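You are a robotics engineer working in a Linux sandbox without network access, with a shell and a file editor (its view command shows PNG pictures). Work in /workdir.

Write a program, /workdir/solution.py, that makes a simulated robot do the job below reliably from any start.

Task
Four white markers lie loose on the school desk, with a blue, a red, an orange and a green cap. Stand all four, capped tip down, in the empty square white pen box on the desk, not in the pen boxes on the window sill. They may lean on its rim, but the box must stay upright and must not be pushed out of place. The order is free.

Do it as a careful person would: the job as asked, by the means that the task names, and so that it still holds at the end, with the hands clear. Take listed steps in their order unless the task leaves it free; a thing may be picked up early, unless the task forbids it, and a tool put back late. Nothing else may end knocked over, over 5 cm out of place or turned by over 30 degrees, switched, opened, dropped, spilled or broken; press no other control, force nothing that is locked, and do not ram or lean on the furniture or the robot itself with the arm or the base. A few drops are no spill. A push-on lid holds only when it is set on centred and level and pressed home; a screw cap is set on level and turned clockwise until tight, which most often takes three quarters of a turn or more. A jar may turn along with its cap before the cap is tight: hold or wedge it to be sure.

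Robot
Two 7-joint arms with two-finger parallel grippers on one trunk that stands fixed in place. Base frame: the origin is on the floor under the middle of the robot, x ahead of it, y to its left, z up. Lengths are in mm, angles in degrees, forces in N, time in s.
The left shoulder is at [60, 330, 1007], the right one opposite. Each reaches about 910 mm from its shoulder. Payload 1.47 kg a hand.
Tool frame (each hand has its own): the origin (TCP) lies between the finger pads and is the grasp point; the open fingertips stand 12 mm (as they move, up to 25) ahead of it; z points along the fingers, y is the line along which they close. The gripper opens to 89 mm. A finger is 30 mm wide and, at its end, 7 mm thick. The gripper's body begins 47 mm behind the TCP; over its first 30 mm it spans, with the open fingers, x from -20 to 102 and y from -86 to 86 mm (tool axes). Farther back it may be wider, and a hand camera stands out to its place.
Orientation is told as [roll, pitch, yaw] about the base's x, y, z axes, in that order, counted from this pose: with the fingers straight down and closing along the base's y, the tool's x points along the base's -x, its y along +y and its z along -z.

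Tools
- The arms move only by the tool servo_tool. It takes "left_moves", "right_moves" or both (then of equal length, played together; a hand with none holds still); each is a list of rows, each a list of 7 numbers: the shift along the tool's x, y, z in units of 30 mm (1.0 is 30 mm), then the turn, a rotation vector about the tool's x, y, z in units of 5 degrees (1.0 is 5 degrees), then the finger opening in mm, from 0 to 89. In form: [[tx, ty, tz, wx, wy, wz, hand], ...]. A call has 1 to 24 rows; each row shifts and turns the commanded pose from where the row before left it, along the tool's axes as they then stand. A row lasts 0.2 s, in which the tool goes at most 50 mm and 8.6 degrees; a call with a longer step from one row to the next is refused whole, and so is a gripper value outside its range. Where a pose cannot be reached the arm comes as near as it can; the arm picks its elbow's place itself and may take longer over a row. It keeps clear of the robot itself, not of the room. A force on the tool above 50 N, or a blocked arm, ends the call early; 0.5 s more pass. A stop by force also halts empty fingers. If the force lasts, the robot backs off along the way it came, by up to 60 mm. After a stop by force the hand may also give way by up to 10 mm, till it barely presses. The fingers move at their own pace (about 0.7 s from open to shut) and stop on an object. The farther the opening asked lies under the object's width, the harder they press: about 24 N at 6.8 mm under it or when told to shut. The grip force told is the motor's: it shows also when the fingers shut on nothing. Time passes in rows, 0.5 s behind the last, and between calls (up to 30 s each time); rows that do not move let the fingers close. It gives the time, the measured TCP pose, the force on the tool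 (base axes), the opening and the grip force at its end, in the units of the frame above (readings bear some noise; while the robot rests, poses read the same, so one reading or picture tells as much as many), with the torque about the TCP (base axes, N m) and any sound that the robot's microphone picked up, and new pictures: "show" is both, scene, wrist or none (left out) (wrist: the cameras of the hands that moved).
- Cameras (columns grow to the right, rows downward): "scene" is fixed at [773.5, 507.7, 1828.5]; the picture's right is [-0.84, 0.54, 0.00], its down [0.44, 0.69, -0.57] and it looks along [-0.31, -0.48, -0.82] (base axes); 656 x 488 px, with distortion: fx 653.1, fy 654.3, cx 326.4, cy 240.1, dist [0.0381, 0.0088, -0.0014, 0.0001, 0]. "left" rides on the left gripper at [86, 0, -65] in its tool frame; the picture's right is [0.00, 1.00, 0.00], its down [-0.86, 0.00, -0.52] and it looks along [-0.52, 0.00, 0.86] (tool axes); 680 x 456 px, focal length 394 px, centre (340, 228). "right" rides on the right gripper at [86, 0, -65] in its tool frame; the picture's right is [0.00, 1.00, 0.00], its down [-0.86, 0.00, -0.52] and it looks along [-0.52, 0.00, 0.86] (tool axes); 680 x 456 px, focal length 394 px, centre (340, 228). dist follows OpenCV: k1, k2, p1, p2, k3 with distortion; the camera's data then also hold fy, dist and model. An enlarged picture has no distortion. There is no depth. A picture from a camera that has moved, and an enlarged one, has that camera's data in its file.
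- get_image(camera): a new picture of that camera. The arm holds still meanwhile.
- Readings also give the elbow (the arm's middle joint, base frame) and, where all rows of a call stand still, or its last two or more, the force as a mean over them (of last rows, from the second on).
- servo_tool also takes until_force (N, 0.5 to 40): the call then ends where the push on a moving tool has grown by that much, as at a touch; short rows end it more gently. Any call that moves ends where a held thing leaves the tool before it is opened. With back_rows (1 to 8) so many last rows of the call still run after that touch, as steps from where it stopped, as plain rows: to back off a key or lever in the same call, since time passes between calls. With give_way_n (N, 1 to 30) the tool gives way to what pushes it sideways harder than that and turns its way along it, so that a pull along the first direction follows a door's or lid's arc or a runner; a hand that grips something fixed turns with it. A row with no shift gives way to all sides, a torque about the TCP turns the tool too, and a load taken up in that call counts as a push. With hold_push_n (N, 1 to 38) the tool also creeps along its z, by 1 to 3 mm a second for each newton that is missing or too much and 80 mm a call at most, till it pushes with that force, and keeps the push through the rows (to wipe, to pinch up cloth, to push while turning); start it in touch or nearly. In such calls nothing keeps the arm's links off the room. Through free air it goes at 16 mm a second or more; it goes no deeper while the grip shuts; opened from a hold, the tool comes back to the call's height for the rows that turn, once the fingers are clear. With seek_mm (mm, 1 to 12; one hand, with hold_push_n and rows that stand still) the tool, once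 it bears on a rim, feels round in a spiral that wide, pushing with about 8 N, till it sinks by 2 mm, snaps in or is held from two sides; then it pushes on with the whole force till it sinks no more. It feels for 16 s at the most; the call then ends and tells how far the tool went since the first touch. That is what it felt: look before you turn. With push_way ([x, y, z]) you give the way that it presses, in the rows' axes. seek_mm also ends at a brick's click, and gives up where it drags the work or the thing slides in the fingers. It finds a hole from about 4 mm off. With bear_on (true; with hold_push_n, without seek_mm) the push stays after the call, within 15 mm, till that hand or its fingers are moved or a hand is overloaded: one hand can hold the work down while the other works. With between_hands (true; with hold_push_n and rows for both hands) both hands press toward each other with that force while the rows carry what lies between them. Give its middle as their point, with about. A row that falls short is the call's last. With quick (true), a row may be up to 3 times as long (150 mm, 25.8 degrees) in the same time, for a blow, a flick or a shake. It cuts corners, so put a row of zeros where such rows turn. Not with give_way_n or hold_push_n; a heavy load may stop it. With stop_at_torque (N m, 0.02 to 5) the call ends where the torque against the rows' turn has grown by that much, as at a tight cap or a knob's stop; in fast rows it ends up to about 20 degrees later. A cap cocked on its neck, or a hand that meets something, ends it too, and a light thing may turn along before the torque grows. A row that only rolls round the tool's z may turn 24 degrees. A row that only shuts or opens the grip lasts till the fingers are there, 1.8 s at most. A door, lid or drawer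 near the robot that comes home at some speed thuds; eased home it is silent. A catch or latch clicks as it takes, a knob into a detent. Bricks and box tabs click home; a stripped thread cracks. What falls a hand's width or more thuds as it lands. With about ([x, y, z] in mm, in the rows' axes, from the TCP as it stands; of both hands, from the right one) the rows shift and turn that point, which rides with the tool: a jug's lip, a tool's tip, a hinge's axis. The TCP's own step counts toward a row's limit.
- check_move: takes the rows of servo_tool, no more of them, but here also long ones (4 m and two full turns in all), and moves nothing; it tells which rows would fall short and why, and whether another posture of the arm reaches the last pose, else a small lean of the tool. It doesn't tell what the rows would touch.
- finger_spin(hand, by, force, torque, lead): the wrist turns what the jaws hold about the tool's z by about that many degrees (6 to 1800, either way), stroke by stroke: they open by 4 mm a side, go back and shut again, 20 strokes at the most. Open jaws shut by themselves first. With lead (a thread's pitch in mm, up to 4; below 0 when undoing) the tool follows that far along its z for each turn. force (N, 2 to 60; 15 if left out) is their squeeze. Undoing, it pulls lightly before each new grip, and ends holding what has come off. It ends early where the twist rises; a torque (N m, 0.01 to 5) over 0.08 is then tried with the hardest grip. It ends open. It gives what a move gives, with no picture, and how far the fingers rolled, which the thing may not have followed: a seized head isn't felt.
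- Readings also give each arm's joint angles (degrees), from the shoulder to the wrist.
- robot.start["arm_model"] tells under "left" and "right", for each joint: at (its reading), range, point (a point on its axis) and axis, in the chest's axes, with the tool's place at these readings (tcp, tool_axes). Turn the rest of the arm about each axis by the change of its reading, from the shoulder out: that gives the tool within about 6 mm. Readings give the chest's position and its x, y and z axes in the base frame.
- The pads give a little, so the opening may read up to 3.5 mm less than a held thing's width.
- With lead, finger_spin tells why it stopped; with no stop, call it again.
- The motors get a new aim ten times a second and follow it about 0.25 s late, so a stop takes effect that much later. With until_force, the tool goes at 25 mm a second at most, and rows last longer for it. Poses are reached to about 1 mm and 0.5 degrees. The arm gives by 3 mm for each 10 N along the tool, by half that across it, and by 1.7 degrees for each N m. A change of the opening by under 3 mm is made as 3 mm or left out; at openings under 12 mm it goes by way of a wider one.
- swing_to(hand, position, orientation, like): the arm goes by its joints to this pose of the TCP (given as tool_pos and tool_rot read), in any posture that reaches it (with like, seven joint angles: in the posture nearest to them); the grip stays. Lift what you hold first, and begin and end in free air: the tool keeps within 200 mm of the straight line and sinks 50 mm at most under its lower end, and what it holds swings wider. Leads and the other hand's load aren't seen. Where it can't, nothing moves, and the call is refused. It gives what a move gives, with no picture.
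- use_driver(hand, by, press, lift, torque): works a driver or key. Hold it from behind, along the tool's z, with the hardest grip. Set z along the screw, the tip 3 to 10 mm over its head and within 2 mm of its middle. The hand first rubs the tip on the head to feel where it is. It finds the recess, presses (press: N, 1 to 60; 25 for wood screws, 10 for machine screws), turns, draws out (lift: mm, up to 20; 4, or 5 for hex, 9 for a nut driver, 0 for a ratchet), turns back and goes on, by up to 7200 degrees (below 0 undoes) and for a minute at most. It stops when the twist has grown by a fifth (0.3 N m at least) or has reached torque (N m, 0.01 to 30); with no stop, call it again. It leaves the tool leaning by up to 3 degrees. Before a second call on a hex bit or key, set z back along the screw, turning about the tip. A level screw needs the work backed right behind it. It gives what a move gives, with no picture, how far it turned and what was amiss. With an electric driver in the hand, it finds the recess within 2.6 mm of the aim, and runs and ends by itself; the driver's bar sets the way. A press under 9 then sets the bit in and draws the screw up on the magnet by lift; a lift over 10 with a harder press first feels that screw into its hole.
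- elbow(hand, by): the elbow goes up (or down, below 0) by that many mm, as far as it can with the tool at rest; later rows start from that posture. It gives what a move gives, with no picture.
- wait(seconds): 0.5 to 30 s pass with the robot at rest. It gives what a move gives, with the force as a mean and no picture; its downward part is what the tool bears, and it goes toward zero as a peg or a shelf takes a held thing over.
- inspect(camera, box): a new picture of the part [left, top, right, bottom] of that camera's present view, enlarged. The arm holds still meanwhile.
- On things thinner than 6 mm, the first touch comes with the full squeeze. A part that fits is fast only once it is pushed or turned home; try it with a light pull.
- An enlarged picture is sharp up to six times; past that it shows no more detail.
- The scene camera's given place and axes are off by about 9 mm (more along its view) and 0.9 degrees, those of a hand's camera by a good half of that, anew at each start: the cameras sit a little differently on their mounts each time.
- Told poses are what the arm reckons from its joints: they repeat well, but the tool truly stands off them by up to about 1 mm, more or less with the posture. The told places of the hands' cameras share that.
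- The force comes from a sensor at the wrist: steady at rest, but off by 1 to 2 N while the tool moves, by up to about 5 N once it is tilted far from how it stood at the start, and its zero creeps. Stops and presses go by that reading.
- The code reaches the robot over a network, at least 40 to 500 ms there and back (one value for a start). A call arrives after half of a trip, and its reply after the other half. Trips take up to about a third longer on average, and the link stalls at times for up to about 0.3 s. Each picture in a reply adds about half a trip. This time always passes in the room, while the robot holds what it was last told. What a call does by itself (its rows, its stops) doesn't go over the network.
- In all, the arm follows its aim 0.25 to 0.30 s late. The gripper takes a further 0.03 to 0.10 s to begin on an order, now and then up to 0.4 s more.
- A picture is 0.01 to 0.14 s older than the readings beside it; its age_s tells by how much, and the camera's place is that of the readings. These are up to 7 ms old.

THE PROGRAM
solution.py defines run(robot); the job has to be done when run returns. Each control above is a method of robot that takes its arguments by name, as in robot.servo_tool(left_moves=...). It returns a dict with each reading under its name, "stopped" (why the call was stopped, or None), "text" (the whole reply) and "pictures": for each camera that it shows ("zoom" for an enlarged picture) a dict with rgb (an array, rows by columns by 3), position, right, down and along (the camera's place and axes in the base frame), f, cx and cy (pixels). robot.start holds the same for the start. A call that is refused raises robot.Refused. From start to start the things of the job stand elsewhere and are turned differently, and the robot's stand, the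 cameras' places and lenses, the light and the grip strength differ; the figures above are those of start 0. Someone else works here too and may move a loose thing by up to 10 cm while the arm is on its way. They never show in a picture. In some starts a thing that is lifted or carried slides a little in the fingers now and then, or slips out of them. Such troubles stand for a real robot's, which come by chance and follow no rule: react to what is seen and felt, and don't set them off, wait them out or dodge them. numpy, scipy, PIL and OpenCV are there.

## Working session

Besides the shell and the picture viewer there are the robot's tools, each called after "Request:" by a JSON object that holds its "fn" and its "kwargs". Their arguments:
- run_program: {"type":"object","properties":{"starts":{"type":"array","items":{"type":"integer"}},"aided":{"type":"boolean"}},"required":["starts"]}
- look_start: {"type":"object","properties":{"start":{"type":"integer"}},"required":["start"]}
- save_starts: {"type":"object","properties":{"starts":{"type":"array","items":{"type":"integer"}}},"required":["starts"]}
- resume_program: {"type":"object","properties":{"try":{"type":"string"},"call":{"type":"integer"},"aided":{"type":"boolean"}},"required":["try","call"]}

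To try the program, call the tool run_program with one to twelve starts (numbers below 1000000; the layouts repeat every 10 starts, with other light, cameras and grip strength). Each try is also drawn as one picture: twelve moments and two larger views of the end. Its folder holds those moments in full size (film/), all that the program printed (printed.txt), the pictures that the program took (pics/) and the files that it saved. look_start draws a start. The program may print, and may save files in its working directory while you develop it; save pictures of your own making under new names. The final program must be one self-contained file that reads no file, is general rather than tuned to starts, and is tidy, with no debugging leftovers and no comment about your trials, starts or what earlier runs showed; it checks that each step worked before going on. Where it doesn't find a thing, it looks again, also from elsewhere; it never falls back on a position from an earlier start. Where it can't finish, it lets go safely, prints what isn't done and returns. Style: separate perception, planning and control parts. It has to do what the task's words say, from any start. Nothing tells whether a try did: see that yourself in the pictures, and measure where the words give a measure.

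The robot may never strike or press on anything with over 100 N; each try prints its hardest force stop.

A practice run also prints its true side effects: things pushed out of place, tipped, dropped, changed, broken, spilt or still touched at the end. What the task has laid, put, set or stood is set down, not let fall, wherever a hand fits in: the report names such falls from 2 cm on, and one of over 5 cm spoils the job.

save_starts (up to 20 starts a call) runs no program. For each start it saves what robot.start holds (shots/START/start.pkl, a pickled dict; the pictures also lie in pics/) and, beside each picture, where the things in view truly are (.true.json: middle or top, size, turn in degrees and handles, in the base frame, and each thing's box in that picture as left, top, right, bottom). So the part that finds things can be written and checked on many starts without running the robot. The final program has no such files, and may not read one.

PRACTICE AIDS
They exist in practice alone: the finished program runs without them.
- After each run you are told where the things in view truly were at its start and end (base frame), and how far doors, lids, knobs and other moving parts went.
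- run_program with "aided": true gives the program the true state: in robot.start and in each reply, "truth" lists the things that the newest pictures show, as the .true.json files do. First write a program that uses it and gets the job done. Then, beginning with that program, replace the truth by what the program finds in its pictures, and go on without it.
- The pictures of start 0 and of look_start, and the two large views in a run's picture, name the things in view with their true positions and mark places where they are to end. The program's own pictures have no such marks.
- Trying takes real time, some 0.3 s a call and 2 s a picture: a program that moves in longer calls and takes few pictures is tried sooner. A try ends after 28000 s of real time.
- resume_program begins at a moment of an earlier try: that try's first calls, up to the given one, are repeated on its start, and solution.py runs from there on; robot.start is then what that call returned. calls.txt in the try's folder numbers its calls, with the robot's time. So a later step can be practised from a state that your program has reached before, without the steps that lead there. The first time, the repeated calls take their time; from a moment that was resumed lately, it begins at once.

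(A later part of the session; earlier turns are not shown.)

```bash
cd /workdir; ls; wc -l src/*.py; cat src/a_head.py
```

```text
__pycache__
build.sh
dev
pics
runs
shots
solution.py
src
src_v1
start0
  214 src/a_head.py
  554 src/b_perc.py
  397 src/c_plan.py
  368 src/d_ctrl.py
 1533 total
"""Stand the four markers, cap down, in the white pen box on the desk.

Each marker is pinched near its tail from above, tipped upright low over the desk, carried over
the box and set down on the box's floor so that it leans into a place of its own. The free hand
watches the box and the marker from the side. Lengths are in mm and angles in degrees.
"""
import copy
import itertools
from dataclasses import dataclass, field, replace

import cv2
import numpy as np
from scipy.optimize import least_squares
from scipy.spatial import cKDTree
from scipy.spatial.transform import Rotation

# ======================================================================================
# Shapes and geometry
# ======================================================================================

HANDS = ("left", "right")
SIDE = {"left": 1, "right": -1}
OTHER = {"left": "right", "right": "left"}
COLOURS = ("red", "orange", "green", "blue")
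UP = np.array([0.0, 0.0, 1.0])

MARKER_LENGTH, MARKER_RADIUS, CAP_LENGTH, BARREL_RADIUS = 129.0, 8.1, 43.0, 7.6
BOX_HALF, BOX_HEIGHT, BOX_WALL, BOX_FLOOR = 37.5, 100.0, 2.5, 3.5

TOOL_DOWN = np.diag([-1.0, 1.0, -1.0])
CAMERA_PLACE = np.array([86.0, 0.0, -65.0])
CAMERA_AXES = np.array([[0.0, 1.0, 0.0], [-0.8556, 0.0, -0.5176], [-0.5176, 0.0, 0.8556]]).T


def unit(v):
    v = np.asarray(v, float)
    return v / np.maximum(np.linalg.norm(v, axis=-1, keepdims=True), 1e-9)


def dot(a, b):
    return (a * b).sum(-1, keepdims=True)


def heading(yaw):
    """The level unit vector(s) at this yaw."""
    a = np.radians(yaw)
    return np.stack([np.cos(a), np.sin(a), np.zeros_like(a)], -1)


def yaw_of(v):
    return float(np.degrees(np.arctan2(v[1], v[0])))


def wrap(angle, period=360.0):
    return (angle + period / 2) % period - period / 2


def turn(axis, angle):
    return Rotation.from_rotvec(unit(axis) * np.radians(angle)).as_matrix()


def turn_between(a, b):
    """The smallest rotation that takes the unit vector a to b."""
    return turn(np.cross(a, b), np.degrees(np.arccos(np.clip(a @ b, -1, 1))))


def grid(*ranges):
    return np.stack(np.meshgrid(*ranges, indexing="ij"), -1).reshape(-1, len(ranges)).astype(float)


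def ramp(x, low, high):
    """0 at low, 1 at high, straight in between."""
    return np.clip((x - low) / (high - low), 0, 1)


@dataclass
class Pose:
    """A place and its axes (the columns) in the base frame."""
    place: np.ndarray
    axes: np.ndarray

    def to_base(self, points):
        return points @ self.axes.T + self.place

    def to_local(self, points):
        return (points - self.place) @ self.axes

    def shifted(self, by):
        return Pose(self.place + by, self.axes)

    def apart(self, other):
        """Distance and angle to another pose."""
        angle = Rotation.from_matrix(self.axes.T @ other.axes).magnitude()
        return float(np.linalg.norm(other.place - self.place)), float(np.degrees(angle))

    def way_to(self, other, step, angle_step):
        """Evenly spaced poses from here (left out) to another pose."""
        distance, angle = self.apart(other)
        count = int(max(1, np.ceil(distance / step), np.ceil(angle / angle_step)))
        spin = Rotation.from_matrix(self.axes.T @ other.axes).as_rotvec()
        return [Pose(self.place + (other.place - self.place) * t,
                     self.axes @ Rotation.from_rotvec(spin * t).as_matrix())
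                for t in np.arange(1, count + 1) / count]


@dataclass
class Marker:
    """The middle of the cap's end, and the direction from there to the tail."""
    tip: np.ndarray
    axis: np.ndarray

    def at(self, along):
        return self.tip + np.multiply.outer(along, self.axis)

    @property
    def middle(self):
        return self.at(MARKER_LENGTH / 2)

    @property
    def tail(self):
        return self.at(MARKER_LENGTH)

    @property
    def rise(self):
        """The tail's elevation as seen from the tip."""
        return float(np.degrees(np.arctan2(self.axis[2], np.hypot(*self.axis[:2]))))

    @property
    def corners(self):
        """The corners of a block round the marker."""
        ends = grid([-MARKER_RADIUS, MARKER_RADIUS], [-MARKER_RADIUS, MARKER_RADIUS], [0, MARKER_LENGTH])
        return Pose(self.tip, turn_between(UP, self.axis)).to_base(ends)

    def to_base(self, pose):
        return Marker(pose.to_base(self.tip), pose.axes @ self.axis)

    def to_local(self, pose):
        return Marker(pose.to_local(self.tip), self.axis @ pose.axes)

    def distance(self, points):
        """How far points lie from the marker's core."""
        along = np.clip((points - self.tip) @ self.axis, 4, MARKER_LENGTH - 4)
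        return np.linalg.norm(points - self.at(along), axis=1)

    def apart(self, other):
        """How far the ends lie from another marker's, at the most."""
        return float(max(np.linalg.norm(self.tip - other.tip), np.linalg.norm(self.tail - other.tail)))


@dataclass
class Box:
    """The middle of the pen box's underside, and the yaw of one of its sides."""
    foot: np.ndarray
    yaw: float

    @property
    def pose(self):
        return Pose(self.foot, turn(UP, self.yaw))

    @property
    def corners(self):
        return self.pose.to_base(grid([-BOX_HALF, BOX_HALF], [-BOX_HALF, BOX_HALF], [0, BOX_HEIGHT]))


@dataclass
class Scene:
    """What is known of the desk and the things on it."""
    desk: float                                   # its height
    box: Box
    loose: dict                                   # the markers outside the box, by colour
    spots: list                                   # where markers lay at first, so the desk is bare there
    standing: list = field(default_factory=list)  # the markers in the box, in its frame
    blocked: list = field(default_factory=list)   # slots in the box where a marker did not go down
    bumps: list = field(default_factory=list)     # points where the fingers met something unseen
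    clutter: list = field(default_factory=list)   # points on other things that were seen on the desk


def in_hand(rows):
    """Rows of [grip's distance from the tail, y, z, droop] as tips and axes in the tool frame."""
    droop = np.radians(rows[:, 3])
    axes = -np.stack([np.cos(droop), np.zeros_like(droop), np.sin(droop)], -1)
    return rows[:, :3] * [0, 1, 1] - axes * (MARKER_LENGTH - rows[:, :1]), axes


def fingertip_ahead(opening):
    """How far the fingertips stand ahead of the TCP."""
    return 25.0 - 13.0 * (opening / 89.0) ** 2.7


def hand_blocks(opening):
    """The hand as blocks [lowest corner, highest corner] in its tool frame, fingers first."""
    gap, end = opening / 2, fingertip_ahead(opening)
    finger = np.array([[[-15, gap, end - 11], [15, gap + 7, end]],
                       [[-15, gap, end - 45], [15, gap + 14, end - 11]],
                       [[-15, gap + 4, -47], [15, gap + 20, end - 36]],
                       [[-8, gap + 14, -70], [8, min(gap + 54, 86), end - 52]]])
    mirrored = np.sort(finger * [1, -1, 1], axis=1)
    body = np.array([[[-20, -57, -77], [28, 57, -47]],
                     [[-28, -55, -110], [32, 55, -77]],
                     [[-38, -60, -180], [38, 60, -110]],
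                     [[-57, -18, -125], [-28, 18, -84]],
                     [[32, -7, -132], [80, 7, -92]],
                     [[78, -16, -80], [103, 16, -65]],
                     [[78, -16, -101], [111, 16, -80]]])
    return np.concatenate([finger, mirrored, body])


FINGER_BLOCKS = 8


def block_corners(blocks):
    pick = grid([0, 1], [0, 1], [0, 1])
    return blocks[:, :1] * (1 - pick) + blocks[:, 1:] * pick
```

```bash
cd /workdir; cat src/b_perc.py
```

```text
# ======================================================================================
# Perception
# ======================================================================================

CAP_COLOURS = {"red": (3, 13, 0.47), "orange": (28, 12, 0.47),  # hue, its spread, least saturation
               "green": (125, 38, 0.32), "blue": (228, 28, 0.32)}
MARKER_SEEN, HELD_SEEN, STANDING_SEEN, BOX_SEEN = 0.25, 0.4, 0.42, 0.36  # the least matches that count
CLUTTER_SEEN = 6  # the fewest points close together that count


class Camera:
    """What is learned about a hand camera: how it sits on its mount, and its colour cast."""

    def __init__(self):
        self.shift, self.twist, self.white = np.zeros(3), np.zeros(3), np.ones(3, np.float32)

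    def learn_white(self, views):
        """White is the least warm of the bright and nearly grey colours in view."""
        pixels = np.concatenate([cv2.blur(v.rgb, (3, 3))[::3, ::3].reshape(-1, 3) for v in views]) + 1.0
        red, green, blue = np.log(pixels).T
        warmth, tint = red - blue, green - (red + blue) / 2
        grey = (np.abs(tint) < 0.06) & (warmth > -0.35) & (green > np.median(green)) & (pixels.max(1) < 252)
        if grey.sum() > 100:
            low, high = np.percentile(warmth[grey], [2, 12])
            white = pixels[grey & (warmth >= low) & (warmth <= high)].mean(0)
            self.white = (white / white.mean()).astype(np.float32)
        for view in views:
            view.layers.clear()


class View:
    """One picture of a hand camera. Blocks in the way, given by their corners, are masked out."""

    def __init__(self, picture, camera, blocks):
        self.rgb = np.ascontiguousarray(picture["rgb"])
        self.camera, self.blocks = camera, blocks
        self.f, self.centre = float(picture["f"]), np.array([picture["cx"], picture["cy"]]) - 0.5
        self.told = Pose(np.array(picture["position"], float),
                         np.array([picture["right"], picture["down"], picture["along"]], float).T)
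        self.layers = {}

    def without(self, *things):
        """This view with these things masked out as well."""
        view = copy.copy(self)
        view.blocks, view.layers = [*self.blocks, *[thing.corners for thing in things]], {}
        return view

    @property
    def pose(self):
        twist = Rotation.from_rotvec(self.camera.twist, degrees=True).as_matrix()
        return Pose(self.told.to_base(self.camera.shift), self.told.axes @ twist)

    def project(self, points):
        local = self.pose.to_local(points)
        pixels = local[..., :2] * (self.f / np.maximum(local[..., 2:], 1.0)) + self.centre
        return np.where(local[..., 2:] > 1.0, np.clip(pixels, -2000, 2000), -2000).astype(np.float32)

    def on_level(self, pixels, height):
        """Where the rays of these pixels come down to a height."""
        pose = self.pose
        rays = (pixels - self.centre) / self.f @ pose.axes[:, :2].T + pose.axes[:, 2]
        return pose.place + rays * (height - pose.place[2]) / np.minimum(rays[..., 2:], -0.01)

    def layer(self, name, blur=0.0):
        """The picture as 'colour', 'lines', 'open' (not masked out), 'white' or a cap's colour."""
        if (name, blur) not in self.layers:
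            self.layers[name, blur] = (cv2.GaussianBlur(self.layer(name), (0, 0), blur) if blur
                                       else self._make_layer(name).astype(np.float32))
        return self.layers[name, blur]

    def sample(self, name, pixels, blur=0.0):
        flat = pixels.reshape(-1, 2)
        padded = np.concatenate([flat, np.zeros((512 - len(flat) % 512, 2), np.float32)]).reshape(-1, 512, 2)
        layer = self.layer(name, blur)
        values = cv2.remap(layer, padded, None, cv2.INTER_LINEAR)
        return values.reshape(-1, *layer.shape[2:])[:len(flat)].reshape(*pixels.shape[:-1], *layer.shape[2:])

    def _make_layer(self, name):
        if name == "colour":
            return self.rgb / self.camera.white
        if name == "open":
            return self._not_hidden()
        if name == "lines":
            return self._lines()
        colour = self.layer("colour", 0.8)
        if name == "white":
            red, green, blue = np.moveaxis(np.log(colour + 4), -1, 0)
            return (ramp(red - blue, 0.42, 0.2) * ramp(red - blue, -0.45, -0.25)
                    * ramp(np.abs(green - (red + blue) / 2), 0.16, 0.08) * ramp(colour[..., 1], 15, 35))
        hue, saturation, value = np.moveaxis(cv2.cvtColor(colour, cv2.COLOR_RGB2HSV), -1, 0)
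        middle, spread, least = CAP_COLOURS[name]
        return (ramp(np.abs(wrap(hue - middle)), spread + 3, spread - 3)
                * ramp(saturation, least - 0.07, least + 0.07) * ramp(value, 25, 50))

    def _not_hidden(self):
        hidden = np.zeros(self.rgb.shape[:2], np.uint8)
        for corners in self.blocks:
            if self.pose.to_local(corners)[:, 2].min() > 25:
                cv2.fillConvexPoly(hidden, cv2.convexHull(self.project(corners).astype(np.int32)), 1)
        hidden = cv2.dilate(hidden, np.ones((5, 5), np.uint8))
        hidden[[0, -1]] = hidden[:, [0, -1]] = 1
        return 1 - hidden

    def _lines(self):
        """Edges that stand out from their surroundings, as vectors at twice their normal's angle."""
        shade = np.log(self.layer("colour", 0.6) + 25)
        dx, dy = cv2.Scharr(shade, -1, 1, 0) / 32, cv2.Scharr(shade, -1, 0, 1) / 32
        strength = np.sqrt((dx * dx + dy * dy).sum(-1)) + 1e-6
        usual = strength + cv2.GaussianBlur(strength, (0, 0), 3) + 0.01
        return np.dstack([(dx * dx - dy * dy).sum(-1), (2 * dx * dy).sum(-1)]) * (1.4 / strength / usual)[..., None]

    def alignment(self, points, ways, blur, weight):
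        """Per row of edge points: how well lines in the picture run their ways, summed, and their number."""
        pixels = self.project(points)
        x, y = np.moveaxis(unit(self.project(points + ways) - pixels), -1, 0)
        lines, seen = self.sample("lines", pixels, blur), self.sample("open", pixels) * weight
        fit = lines[..., 0] * (y * y - x * x) - lines[..., 1] * 2 * x * y
        return np.stack([(fit * seen).sum(-1), seen.sum(-1)])

    def share(self, name, points):
        """Per row of points: the sum of a layer over those in sight, and their number."""
        pixels = self.project(points)
        seen = self.sample("open", pixels)
        return np.stack([(self.sample(name, pixels) * seen).sum(-1), seen.sum(-1)])

    def contrast(self, points, across, band, weight=1.0):
        """Per row of edge points: the summed contrast across those in sight, and their number."""
        scale = self.f / np.linalg.norm(points[0].mean(0) - self.pose.place)
        band = max(band, 1.2 / scale)
        blur = max(0.7, 2 ** round(np.log2(band * scale / 2)))
        pixels = self.project(np.stack([points - across * band, points + across * band]))
        inner, outer = self.sample("colour", pixels, blur)
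        seen = self.sample("open", pixels).min(0) * weight
        change = np.linalg.norm(inner - outer, axis=-1) / ((inner + outer).mean(-1) / 2 + 25)
        return np.stack([(change / (change + 0.3) * seen).sum(-1), seen.sum(-1)])


# ---- The cameras' mounts and the desk's height, from points seen in several pictures ----

class Matches:
    """Pairs of pixels that show the same point in two of the views."""

    def __init__(self, views):
        self.views = views
        sift = cv2.SIFT_create(2000, contrastThreshold=0.01)
        features = []
        for view in views:
            mask = cv2.erode(view.layer("open").astype(np.uint8), np.ones((15, 15), np.uint8))
            points, marks = sift.detectAndCompute(cv2.cvtColor(view.rgb, cv2.COLOR_RGB2GRAY), mask)
            marks = np.zeros((0, 128), np.float32) if marks is None else marks
            features.append(([(np.array(p.pt) - 0.25 - view.centre) / view.f for p in points],
                             np.sqrt(marks / (marks.sum(1, keepdims=True) + 1e-6))))
        rows = []
        for (i, a), (j, b) in itertools.combinations(enumerate(features), 2):
            if min(len(a[0]), len(b[0])) > 1 and views[i].told.apart(views[j].told)[0] > 30:
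                rows += [[i, *a[0][best.queryIdx], 1, j, *b[0][best.trainIdx], 1]
                         for best, second in cv2.BFMatcher().knnMatch(a[1], b[1], k=2)
                         if best.distance < 0.8 * second.distance]
        self.rows = np.array(rows).reshape(-1, 2, 4)

    def rays(self):
        poses = [view.pose for view in self.views]
        index = self.rows[..., 0].astype(int)
        axes, places = np.array([p.axes for p in poses])[index], np.array([p.place for p in poses])[index]
        return places, unit(np.einsum("nkij,nkj->nki", axes, self.rows[..., 1:]))

    def misses(self):
        """By how many pixels the two rays of each pair miss each other."""
        places, rays = self.rays()
        base = places[:, 1] - places[:, 0]
        spread = np.sqrt((np.cross(rays, base[:, None]) ** 2).sum((1, 2)))
        return self.views[0].f * dot(np.cross(rays[:, 0], rays[:, 1]), base)[:, 0] / spread

    def points(self):
        places, rays = self.rays()
        normal = np.cross(rays[:, 0], rays[:, 1])
        along = dot(np.cross(places[:, 1] - places[:, 0], rays[:, 1]), normal) / (dot(normal, normal) + 1e-9)
        return (places[:, 0] + rays[:, 0] * along)[(np.abs(self.misses()) < 1.5) & (along[:, 0] > 0)]


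def calibrate(cameras, views):
    """Correct the cameras' mounts so that the views agree. Gives the points that they show."""
    matches = Matches(views)
    matches.rows = matches.rows[np.abs(matches.misses()) < 20]
    usual = np.tile([4, 4, 4, 0.4, 0.4, 0.4], len(cameras))

    def errors(x, tolerance):
        for camera, mount in zip(cameras, (x * usual).reshape(-1, 6)):
            camera.shift, camera.twist = mount[:3], mount[3:]
        return np.r_[np.arctan(matches.misses() / tolerance), x / 2]

    x = np.zeros(len(usual))
    for tolerance in (5, 2, 1):
        x = least_squares(errors, x, args=(tolerance,), max_nfev=30).x
    errors(x, 1)
    return matches.points()


def likely_levels(points):
    """The heights at which most of the points lie, the fullest first."""
    heights, levels = points[:, 2], []
    while len(heights) >= 5 and len(levels) < 3:
        near = np.abs(heights - heights[:, None]) < 8
        levels.append(float(np.median(heights[near[near.sum(1).argmax()]])))
        heights = heights[np.abs(heights - levels[-1]) > 30]
    return levels


# ---- Fitting a known shape to pictures ----

def mean_of(sums, least):
    """The mean from each view's (sum, number); it fades where too few points are in sight."""
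    total, number = sum(sums)
    return total / np.maximum(number, least * np.sqrt(len(sums)))


def climb(score, start, steps, band):
    """Refine parameters on ever finer grids. score(rows of parameters, band of the edges)."""
    best, steps = np.array(start, float), np.array(steps, float)
    offsets = grid(*[(-2, -1, 0, 1, 2) if step else (0,) for step in steps])
    offsets = offsets[np.argsort(np.abs(offsets).sum(1), kind="stable")]
    for shrink in (1, 2, 4, 8, 12):
        tried = best + offsets * steps / shrink
        best = tried[score(tried, band / shrink).argmax()]
    return best


def peaks(rows, scores, count, apart):
    """The best rows that differ from each other by more than `apart` in some column."""
    found = []
    while len(rows) and len(found) < count:
        found.append(rows[scores.argmax()])
        keep = (np.abs(rows - found[-1]) > apart).any(1)
        rows, scores = rows[keep], scores[keep]
    return found


def facing(view, tips, axes):
    """The directions across each marker that point toward the camera and sideways."""
    side = unit(np.cross(axes, view.pose.place - tips))
    return np.cross(side, axes), side


def marker_colours(views, colour, tips, axes):
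    """0..1 for each supposed marker: its cap has that colour where in sight, and its barrel is white."""
    tips, axes = tips[:, None], axes[:, None]
    cap = tips + axes * np.linspace(4, CAP_LENGTH - 6, 8)[:, None]
    barrel = tips + axes * np.linspace(CAP_LENGTH + 6, MARKER_LENGTH - 10, 8)[:, None]
    caps, barrels = [], []
    for view in views:
        near, side = facing(view, tips, axes)
        zigzag = near * 7.0 + side * np.tile([-3.5, 3.5], 4)[:, None]
        caps.append(view.share(colour, cap + zigzag))
        barrels.append(view.share("white", barrel + zigzag))
    coloured, number = sum(caps)
    return (coloured + 0.5) / (number + 0.5), mean_of(barrels, 3)


def outline(view, tips, axes):
    """Each marker's two sides and its cross borders, as points and the directions across and along."""
    tips, axes = tips[:, None], axes[:, None]
    stations = np.linspace(4, MARKER_LENGTH - 4, 14)[:, None]
    spine, radius = tips + axes * stations, np.where(stations < CAP_LENGTH, MARKER_RADIUS, BARREL_RADIUS)
    (near, side), to_eye = facing(view, tips, axes), view.pose.place - tips
    graze, ahead = np.minimum(MARKER_RADIUS / dot(to_eye, near), 0.9), dot(to_eye, axes)
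    parts = [(spine + out * radius, out, axes)
             for out in (near * graze + sign * side * np.sqrt(1 - graze ** 2) for sign in (-1, 1))]
    arc = np.radians([-36, -18, 0, 18, 36])[:, None]
    rims = np.concatenate([face * near * np.cos(arc) + side * np.sin(arc)
                           for face in (np.sign(ahead), 1, np.sign(MARKER_LENGTH - ahead))], 1)
    borders = tips + axes * np.repeat([0, CAP_LENGTH, MARKER_LENGTH], len(arc))[:, None]
    parts.append((borders + rims * MARKER_RADIUS, axes, np.cross(axes, rims)))
    return [np.broadcast_arrays(*part) for part in parts]


def marker_edges(views, tips, axes, band):
    """0..1 for each supposed marker: the contrast along its outline and the cap's border."""
    sums = []
    for view in views:
        points, across, _ = (np.concatenate(column, 1) for column in zip(*outline(view, tips, axes)))
        sums.append(view.contrast(points, across, band))
    return mean_of(sums, 20)


def rough_match(views, colour, tips, axes):
    """0..1 for each supposed marker, forgiving of a few mm."""
    cap, barrel = marker_colours(views, colour, tips, axes)
    return cap * barrel * marker_edges(views, tips, axes, 5.0)


def marker_match(views, colour, marker):
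    """0..1: the marker's colours are there, and so are lines along all parts of its outline."""
    tips, axes = marker.tip[None], marker.axis[None]
    sums = [[view.alignment(points, along, 1.0, 1.0) for points, _, along in outline(view, tips, axes)]
            for view in views]
    lines = np.prod([mean_of(part, 4).clip(0.01) for part in zip(*sums)]) ** (1 / 3)
    return float(lines * np.prod(marker_colours(views, colour, tips, axes)))


def posed(rows):
    """Rows of [middle x, y, z, yaw, rise] as tips and axes."""
    rise = np.radians(rows[:, 4:])
    axes = heading(rows[:, 3]) * np.cos(rise) + UP * np.sin(rise)
    return rows[:, :3] - axes * MARKER_LENGTH / 2, axes


def fit_marker(views, colour, guess, height_step=0.0, rise_step=0.0):
    """Refine a marker's place and yaw, with steps also its height and rise. Gives it and its match."""
    def score(rows, band):
        cap, barrel = marker_colours(views, colour, *posed(rows))
        return marker_edges(views, *posed(rows), band) + 0.1 * (cap + barrel)

    row = climb(score, [*guess.middle, yaw_of(guess.axis), guess.rise], [3, 3, height_step, 2.5, rise_step], 3.0)
    marker = Marker(*(column[0] for column in posed(row[None])))
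    return marker, marker_match(views, colour, marker)


def guess_marker(view, colour, desk, rise):
    """Rows for the likeliest markers in one view that rest on the desk and rise by that much."""
    yaws = np.arange(0.0, 360.0, 6.0 if rise < 90 else 360.0)
    rows = np.c_[np.zeros((len(yaws), 3)), yaws, np.full(len(yaws), rise)]
    axes, offset = posed(rows)[1], (MARKER_LENGTH - CAP_LENGTH) / 2
    height = desk + MARKER_RADIUS * np.cos(np.radians(rise)) + MARKER_LENGTH / 2 * abs(axes[0, 2])
    pixels = np.argwhere(view.layer(colour, 2.0) * view.layer("open") > 0.6)[:, ::-1]
    caps = view.on_level(pixels, height - offset * axes[0, 2])
    caps = caps[np.unique(caps[:, :2] // 5, axis=0, return_index=True)[1]]
    caps = caps[np.linalg.norm(caps - view.pose.place, axis=1) < 800]
    white = view.share("white", caps[:, None, None] + axes[:, None] * [[35], [60], [85]])
    cap, way = np.nonzero(mean_of([white], 2) > 0.7)
    rows = np.c_[caps[cap] + axes[way] * offset, rows[way, 3:]]
    return peaks(rows, rough_match([view], colour, *posed(rows)), 4, 25) if len(rows) else []


def find_marker(views, colour, desk, rises, height_step=0.0):
    """The best fit of a marker that rests on the desk at one of these rises, and its match (0..1)."""
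    rows = np.array([row for rise in rises for view in views for row in guess_marker(view, colour, desk, rise)])
    if not len(rows):
        return None, 0.0
    rows = np.array(peaks(rows, rough_match(views, colour, *posed(rows)), 6, [12, 12, 12, 12, 5]))
    return max((fit_marker(views, colour, Marker(*guess), height_step) for guess in zip(*posed(rows))),
               key=lambda fit: fit[1])


def find_stray_marker(views, colour, desk):
    """The marker, however it has come to rest: flat or upright on the desk, or propped up. Or None."""
    plain, plain_match = find_marker(views, colour, desk, (0, 90))
    marker, match = find_marker(views, colour, desk, (0, 10, -10, 22, -22, 40, -40, 55, 70))
    if marker:
        marker, match = fit_marker(views, colour, marker, 4.0, 3.0)
    if plain and (plain_match > match - 0.03 or plain.apart(marker) < 6):
        marker, match = plain, max(match, plain_match)
    return marker if match > MARKER_SEEN else None


def find_loose_markers(views, scene, colours):
    """Those markers of these colours that are seen outside the box."""
    views = [view.without(scene.box) for view in views]
    found = {colour: find_stray_marker(views, colour, scene.desk) for colour in colours}
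    return {colour: marker for colour, marker in found.items() if marker}


def fit_held_marker(views, colour, tool, grip):
    """The marker between the fingers, in the tool frame, and how well it matches (0..1)."""
    def placed(rows):
        tips, axes = in_hand(rows)
        return tool.to_base(tips), axes @ tool.axes.T

    def score(rows, band):
        return marker_edges(views, *placed(rows), band) * (0.5 + marker_colours(views, colour, *placed(rows))[0])

    rows = grid(grip + np.arange(-18, 19, 6), [-2, 0, 2], [13, 19], np.arange(-20, 101, 2))
    fits = np.array([climb(score, row, [2.5, 1, 2.5, 2], 2.0) for row in peaks(rows, score(rows, 2.0), 3, 8)])
    scores = score(fits, 1.0)
    tips, axes = in_hand(fits * [1, 0, 1, 1])
    return Marker(tips[scores.argmax()], axes[scores.argmax()]), float(scores.max() / 1.5)


def box_edges(views, rows, band):
    """0..1 for each row of [foot x, y, z, yaw]: the contrast along the box's edges in sight."""
    out = heading(rows[:, 3:] + [0, 90, 180, 270])[:, :, None]
    along = np.cross(UP, out)
    foot, top = rows[:, None, None, :3], UP * BOX_HEIGHT
    run = along * np.linspace(-28, 28, 5)[:, None]
    base = foot + out * BOX_HALF + run
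    corner = foot + (out + along) * (BOX_HALF - 1) + UP * np.linspace(10, 90, 5)[:, None]
    sums = []
    for view in views:
        eye = view.pose.place
        facing = dot(eye - foot, out) > BOX_HALF
        edges = [(base + top - out * BOX_WALL * facing, along, np.ones_like(facing)),
                 (base, along, facing),
                 (corner, UP, facing != np.roll(facing, -1, axis=1))]
        points = np.concatenate([p for p, _, _ in edges], 2)
        across = np.concatenate([unit(np.cross(way, eye - p)) for p, way, _ in edges], 2)
        shown = np.concatenate([np.broadcast_to(s[..., 0], p.shape[:3]) for p, _, s in edges], 2)
        count = len(rows)
        sums.append(view.contrast(points.reshape(count, -1, 3), across.reshape(count, -1, 3), band,
                                  shown.reshape(count, -1)))
    return mean_of(sums, 30)


def box_white(views, feet):
    """0..1 for each supposed foot: how white the space looks that the box would fill."""
    inside = grid([-18, 18], [-18, 18], [15, 50, 85])
    return mean_of([view.share("white", feet[:, None] + inside) for view in views], 8)


def fit_box(views, guess):
    """Refine an upright box. Gives it and how well it matches (0..1)."""
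    row = climb(lambda rows, band: box_edges(views, rows, band), [*guess.foot, guess.yaw], [3, 3, 0, 4], 4.0)
    match = ramp(box_white(views, row[None, :3]), 0.2, 0.6) * box_edges(views, row[None], 2.0)
    return Box(row[:3], float(row[3])), float(match[0])


def find_box(views, around, radius):
    """The pen box standing on the desk within a radius of a point on it, or None."""
    offsets = grid(*[np.arange(-radius, radius + 1, 8)] * 2, [0])
    feet = around + offsets[np.linalg.norm(offsets, axis=1) <= radius]
    feet = feet[box_white(views, feet) > 0.5]
    if not len(feet):
        return None
    rows = np.concatenate([np.c_[feet, np.full(len(feet), yaw)] for yaw in range(0, 90, 10)])
    scores = np.concatenate([box_edges(views, part, 6.0) for part in np.array_split(rows, len(rows) // 1500 + 1)])
    box, match = max((fit_box(views, Box(row[:3], row[3])) for row in peaks(rows, scores, 6, 15)),
                     key=lambda fit: fit[1])
    return box if match > BOX_SEEN else None


def standing(rows):
    """Rows of [tip x, y, tail x, y] in the box's frame as tips and axes in that frame."""
    lean = (rows[:, 2:] - rows[:, :2]) / MARKER_LENGTH
    axes = np.c_[lean, np.sqrt(1 - dot(lean, lean))]
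    return np.c_[rows[:, :2], np.full(len(rows), BOX_FLOOR + 1.5)], axes


def in_sight(points, eye, markers):
    """Which points, given in the box's frame, are hidden neither by its walls nor by these markers."""
    rays = unit(points - eye)
    at_rim = eye + rays * (BOX_HEIGHT - eye[2]) / rays[..., 2:]
    shown = (points[..., 2] > BOX_HEIGHT + 4) | (np.abs(at_rim[..., :2]).max(-1) < BOX_HALF - 5)
    for marker in markers:
        slant, start = rays @ marker.axis, marker.tip - eye
        along = (slant * (rays @ start) - start @ marker.axis) / (1 - slant ** 2 + 1e-9)
        nearest = marker.at(np.clip(along, 0, MARKER_LENGTH - 3))
        shown &= np.linalg.norm(np.cross(nearest - eye, rays), axis=-1) > BARREL_RADIUS + 2
    return shown


def as_bright_as_rim(view, box, points):
    """0..1 for points given in the box's frame: whether they look as bright as its rim."""
    side = grid([BOX_HALF - BOX_WALL / 2], np.linspace(-30, 30, 7), [BOX_HEIGHT])
    rim = np.concatenate([side @ turn(UP, yaw) for yaw in (0, 90, 180, 270)])
    shade, rim_shade = (view.sample("colour", view.project(box.pose.to_base(p))).min(-1) for p in (points, rim))
    return ramp(shade / (np.percentile(rim_shade, 30) + 1), 0.65, 0.9)


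def standing_match(views, box, rows, others, lowest, blur):
    """0..1 for each supposed marker in the box: a bright tail, and lines round it and along both sides."""
    tips, axes = standing(rows)
    tips, axes = tips[:, None], axes[:, None]
    spine, tail = tips + axes * np.linspace(lowest, MARKER_LENGTH - 3, 10)[:, None], tips + axes * MARKER_LENGTH
    circle = heading(np.arange(0.0, 360.0, 30.0))
    radial = unit(circle - axes * dot(circle, axes))
    pose, parts, bright = box.pose, [[], [], []], []
    for view in views:
        eye = pose.to_local(view.pose.place)
        side = unit(np.cross(axes, eye - tail)) * BARREL_RADIUS
        edges = (spine + side, axes), (spine - side, axes), (tail + radial * BARREL_RADIUS, np.cross(axes, radial))
        for part, (points, ways) in zip(parts, edges):
            part.append(view.alignment(pose.to_base(points), ways @ pose.axes.T, blur, in_sight(points, eye, others)))
        bright.append(as_bright_as_rim(view, box, tail + radial * 5).mean(-1))
    left, right, end = (mean_of(part, 7).clip(0.01) for part in parts)
    return np.sqrt(end * np.sqrt(left * right)) * np.min(bright, axis=0)


def find_standing_markers(views, box):
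    """The markers that stand cap down in the box, in its frame. Each one found hides what is behind it."""
    box = fit_box(views, box)[0]
    rows = grid(*[np.arange(-24, 25, 16)] * 2, *[np.arange(-44, 45, 2.5)] * 2)
    rows = rows[np.abs(rows[:, :2] + (rows[:, 2:] - rows[:, :2]) * 0.76).max(1) < BOX_HALF - MARKER_RADIUS + 3]
    found = []

    def score(rows, band):
        return standing_match(views, box, rows, found, 70, 0.8 * (band > 1))

    while len(found) < len(COLOURS):
        guesses = peaks(rows, standing_match(views, box, rows, found, 95, 1.5), 4, [np.inf, np.inf, 6, 6])
        fits = np.array([climb(score, guess, [4, 4, 1, 1], 2.0) for guess in guesses])
        matches = score(fits, 0.0)
        if matches.max() < STANDING_SEEN:
            break
        tips, axes = standing(fits)
        found.append(Marker(tips[matches.argmax()], axes[matches.argmax()]))
    return found


def settled(marker, placed):
    """A marker seen in the box. Its tip is hard to see: it is where it was placed, unless it has moved."""
    for known in placed:
        if np.linalg.norm(known.tail - marker.tail) < 15:
            return Marker(known.tip, unit(marker.tail - known.tip))
    return marker


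def raised_edges(view, others, desk):
    """Points on a view's edges that, by the other views, lie above the desk rather than on it."""
    shade = np.log(view.layer("colour", 1.0) + 25).mean(-1) * 1000
    dx, dy = (cv2.Sobel(shade, -1, *order).astype(np.int16) for order in ((1, 0), (0, 1)))
    y, x = np.argwhere(cv2.Canny(dx, dy, 70, 140, L2gradient=True) * view.layer("open"))[::2].T
    sides = np.c_[x, y] + np.multiply.outer([-2, 2], unit(np.c_[dx[y, x], dy[y, x]]))
    heights = np.arange(-2.0, 61.0, 2.0)
    points = view.on_level(sides, desk + heights[:, None, None, None])

    def step_across(view):
        pixels = view.project(points)
        shades = np.log(view.sample("colour", pixels, 1.0) + 25)
        return shades[:, 1] - shades[:, 0], view.sample("open", pixels).min(1)

    own, alike, number = step_across(view)[0], 0.0, 0.0
    for step, seen in map(step_across, others):
        alike += seen * (2 * dot(step, own) / (dot(step, step) + dot(own, own) + 1e-6))[..., 0].clip(0)
        number += seen
    alike /= np.maximum(number, 2.5)
    flat = heights <= 2
    raised = (alike.max(0) > np.maximum(0.6, alike[flat].max(0) + 0.2)) & (number[flat].min(0) > 1.5)
    return points.mean(1)[alike.argmax(0), np.arange(len(x))][raised]


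def find_clutter(views, scene):
    """Points on whatever else stands on the desk, which begins where the markers lay at first."""
    known = [scene.box, *scene.loose.values(), *[marker.to_base(scene.box.pose) for marker in scene.standing]]
    views = [view.without(*known) for view in views]
    points = np.vstack([raised_edges(view, [v for v in views if v is not view], scene.desk) for view in views])
    points = points[points[:, 0] > min(min(spot.tip[0], spot.tail[0]) for spot in scene.spots) + 25]
    points = points[cKDTree(points).query_ball_point(points, 4, return_length=True) > CLUTTER_SEEN]
    return list(points[np.unique(points // 6, axis=0, return_index=True)[1]])


def read_scene(cameras, views):
    """The scene as first seen, or None if the views show no marker or no box."""
    for camera in cameras:
        camera.learn_white([view for view in views if view.camera is camera])
    for level in likely_levels(calibrate(list(cameras), views)):
        fits = {colour: find_marker(views, colour, level, [0], height_step=4.0) for colour in COLOURS}
        found = {colour: marker for colour, (marker, match) in fits.items() if match > MARKER_SEEN}
        if found:
            middle = np.median([marker.middle for marker in found.values()], axis=0) - MARKER_RADIUS * UP
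            box = find_box(views, middle, 450)
            if box:
                loose = {colour: Marker(np.r_[marker.tip[:2], middle[2] + MARKER_RADIUS], marker.axis)
                         for colour, marker in found.items()}
                return Scene(middle[2], Box(box.foot, wrap(box.yaw, 90)), loose, list(loose.values()))
    return None
```

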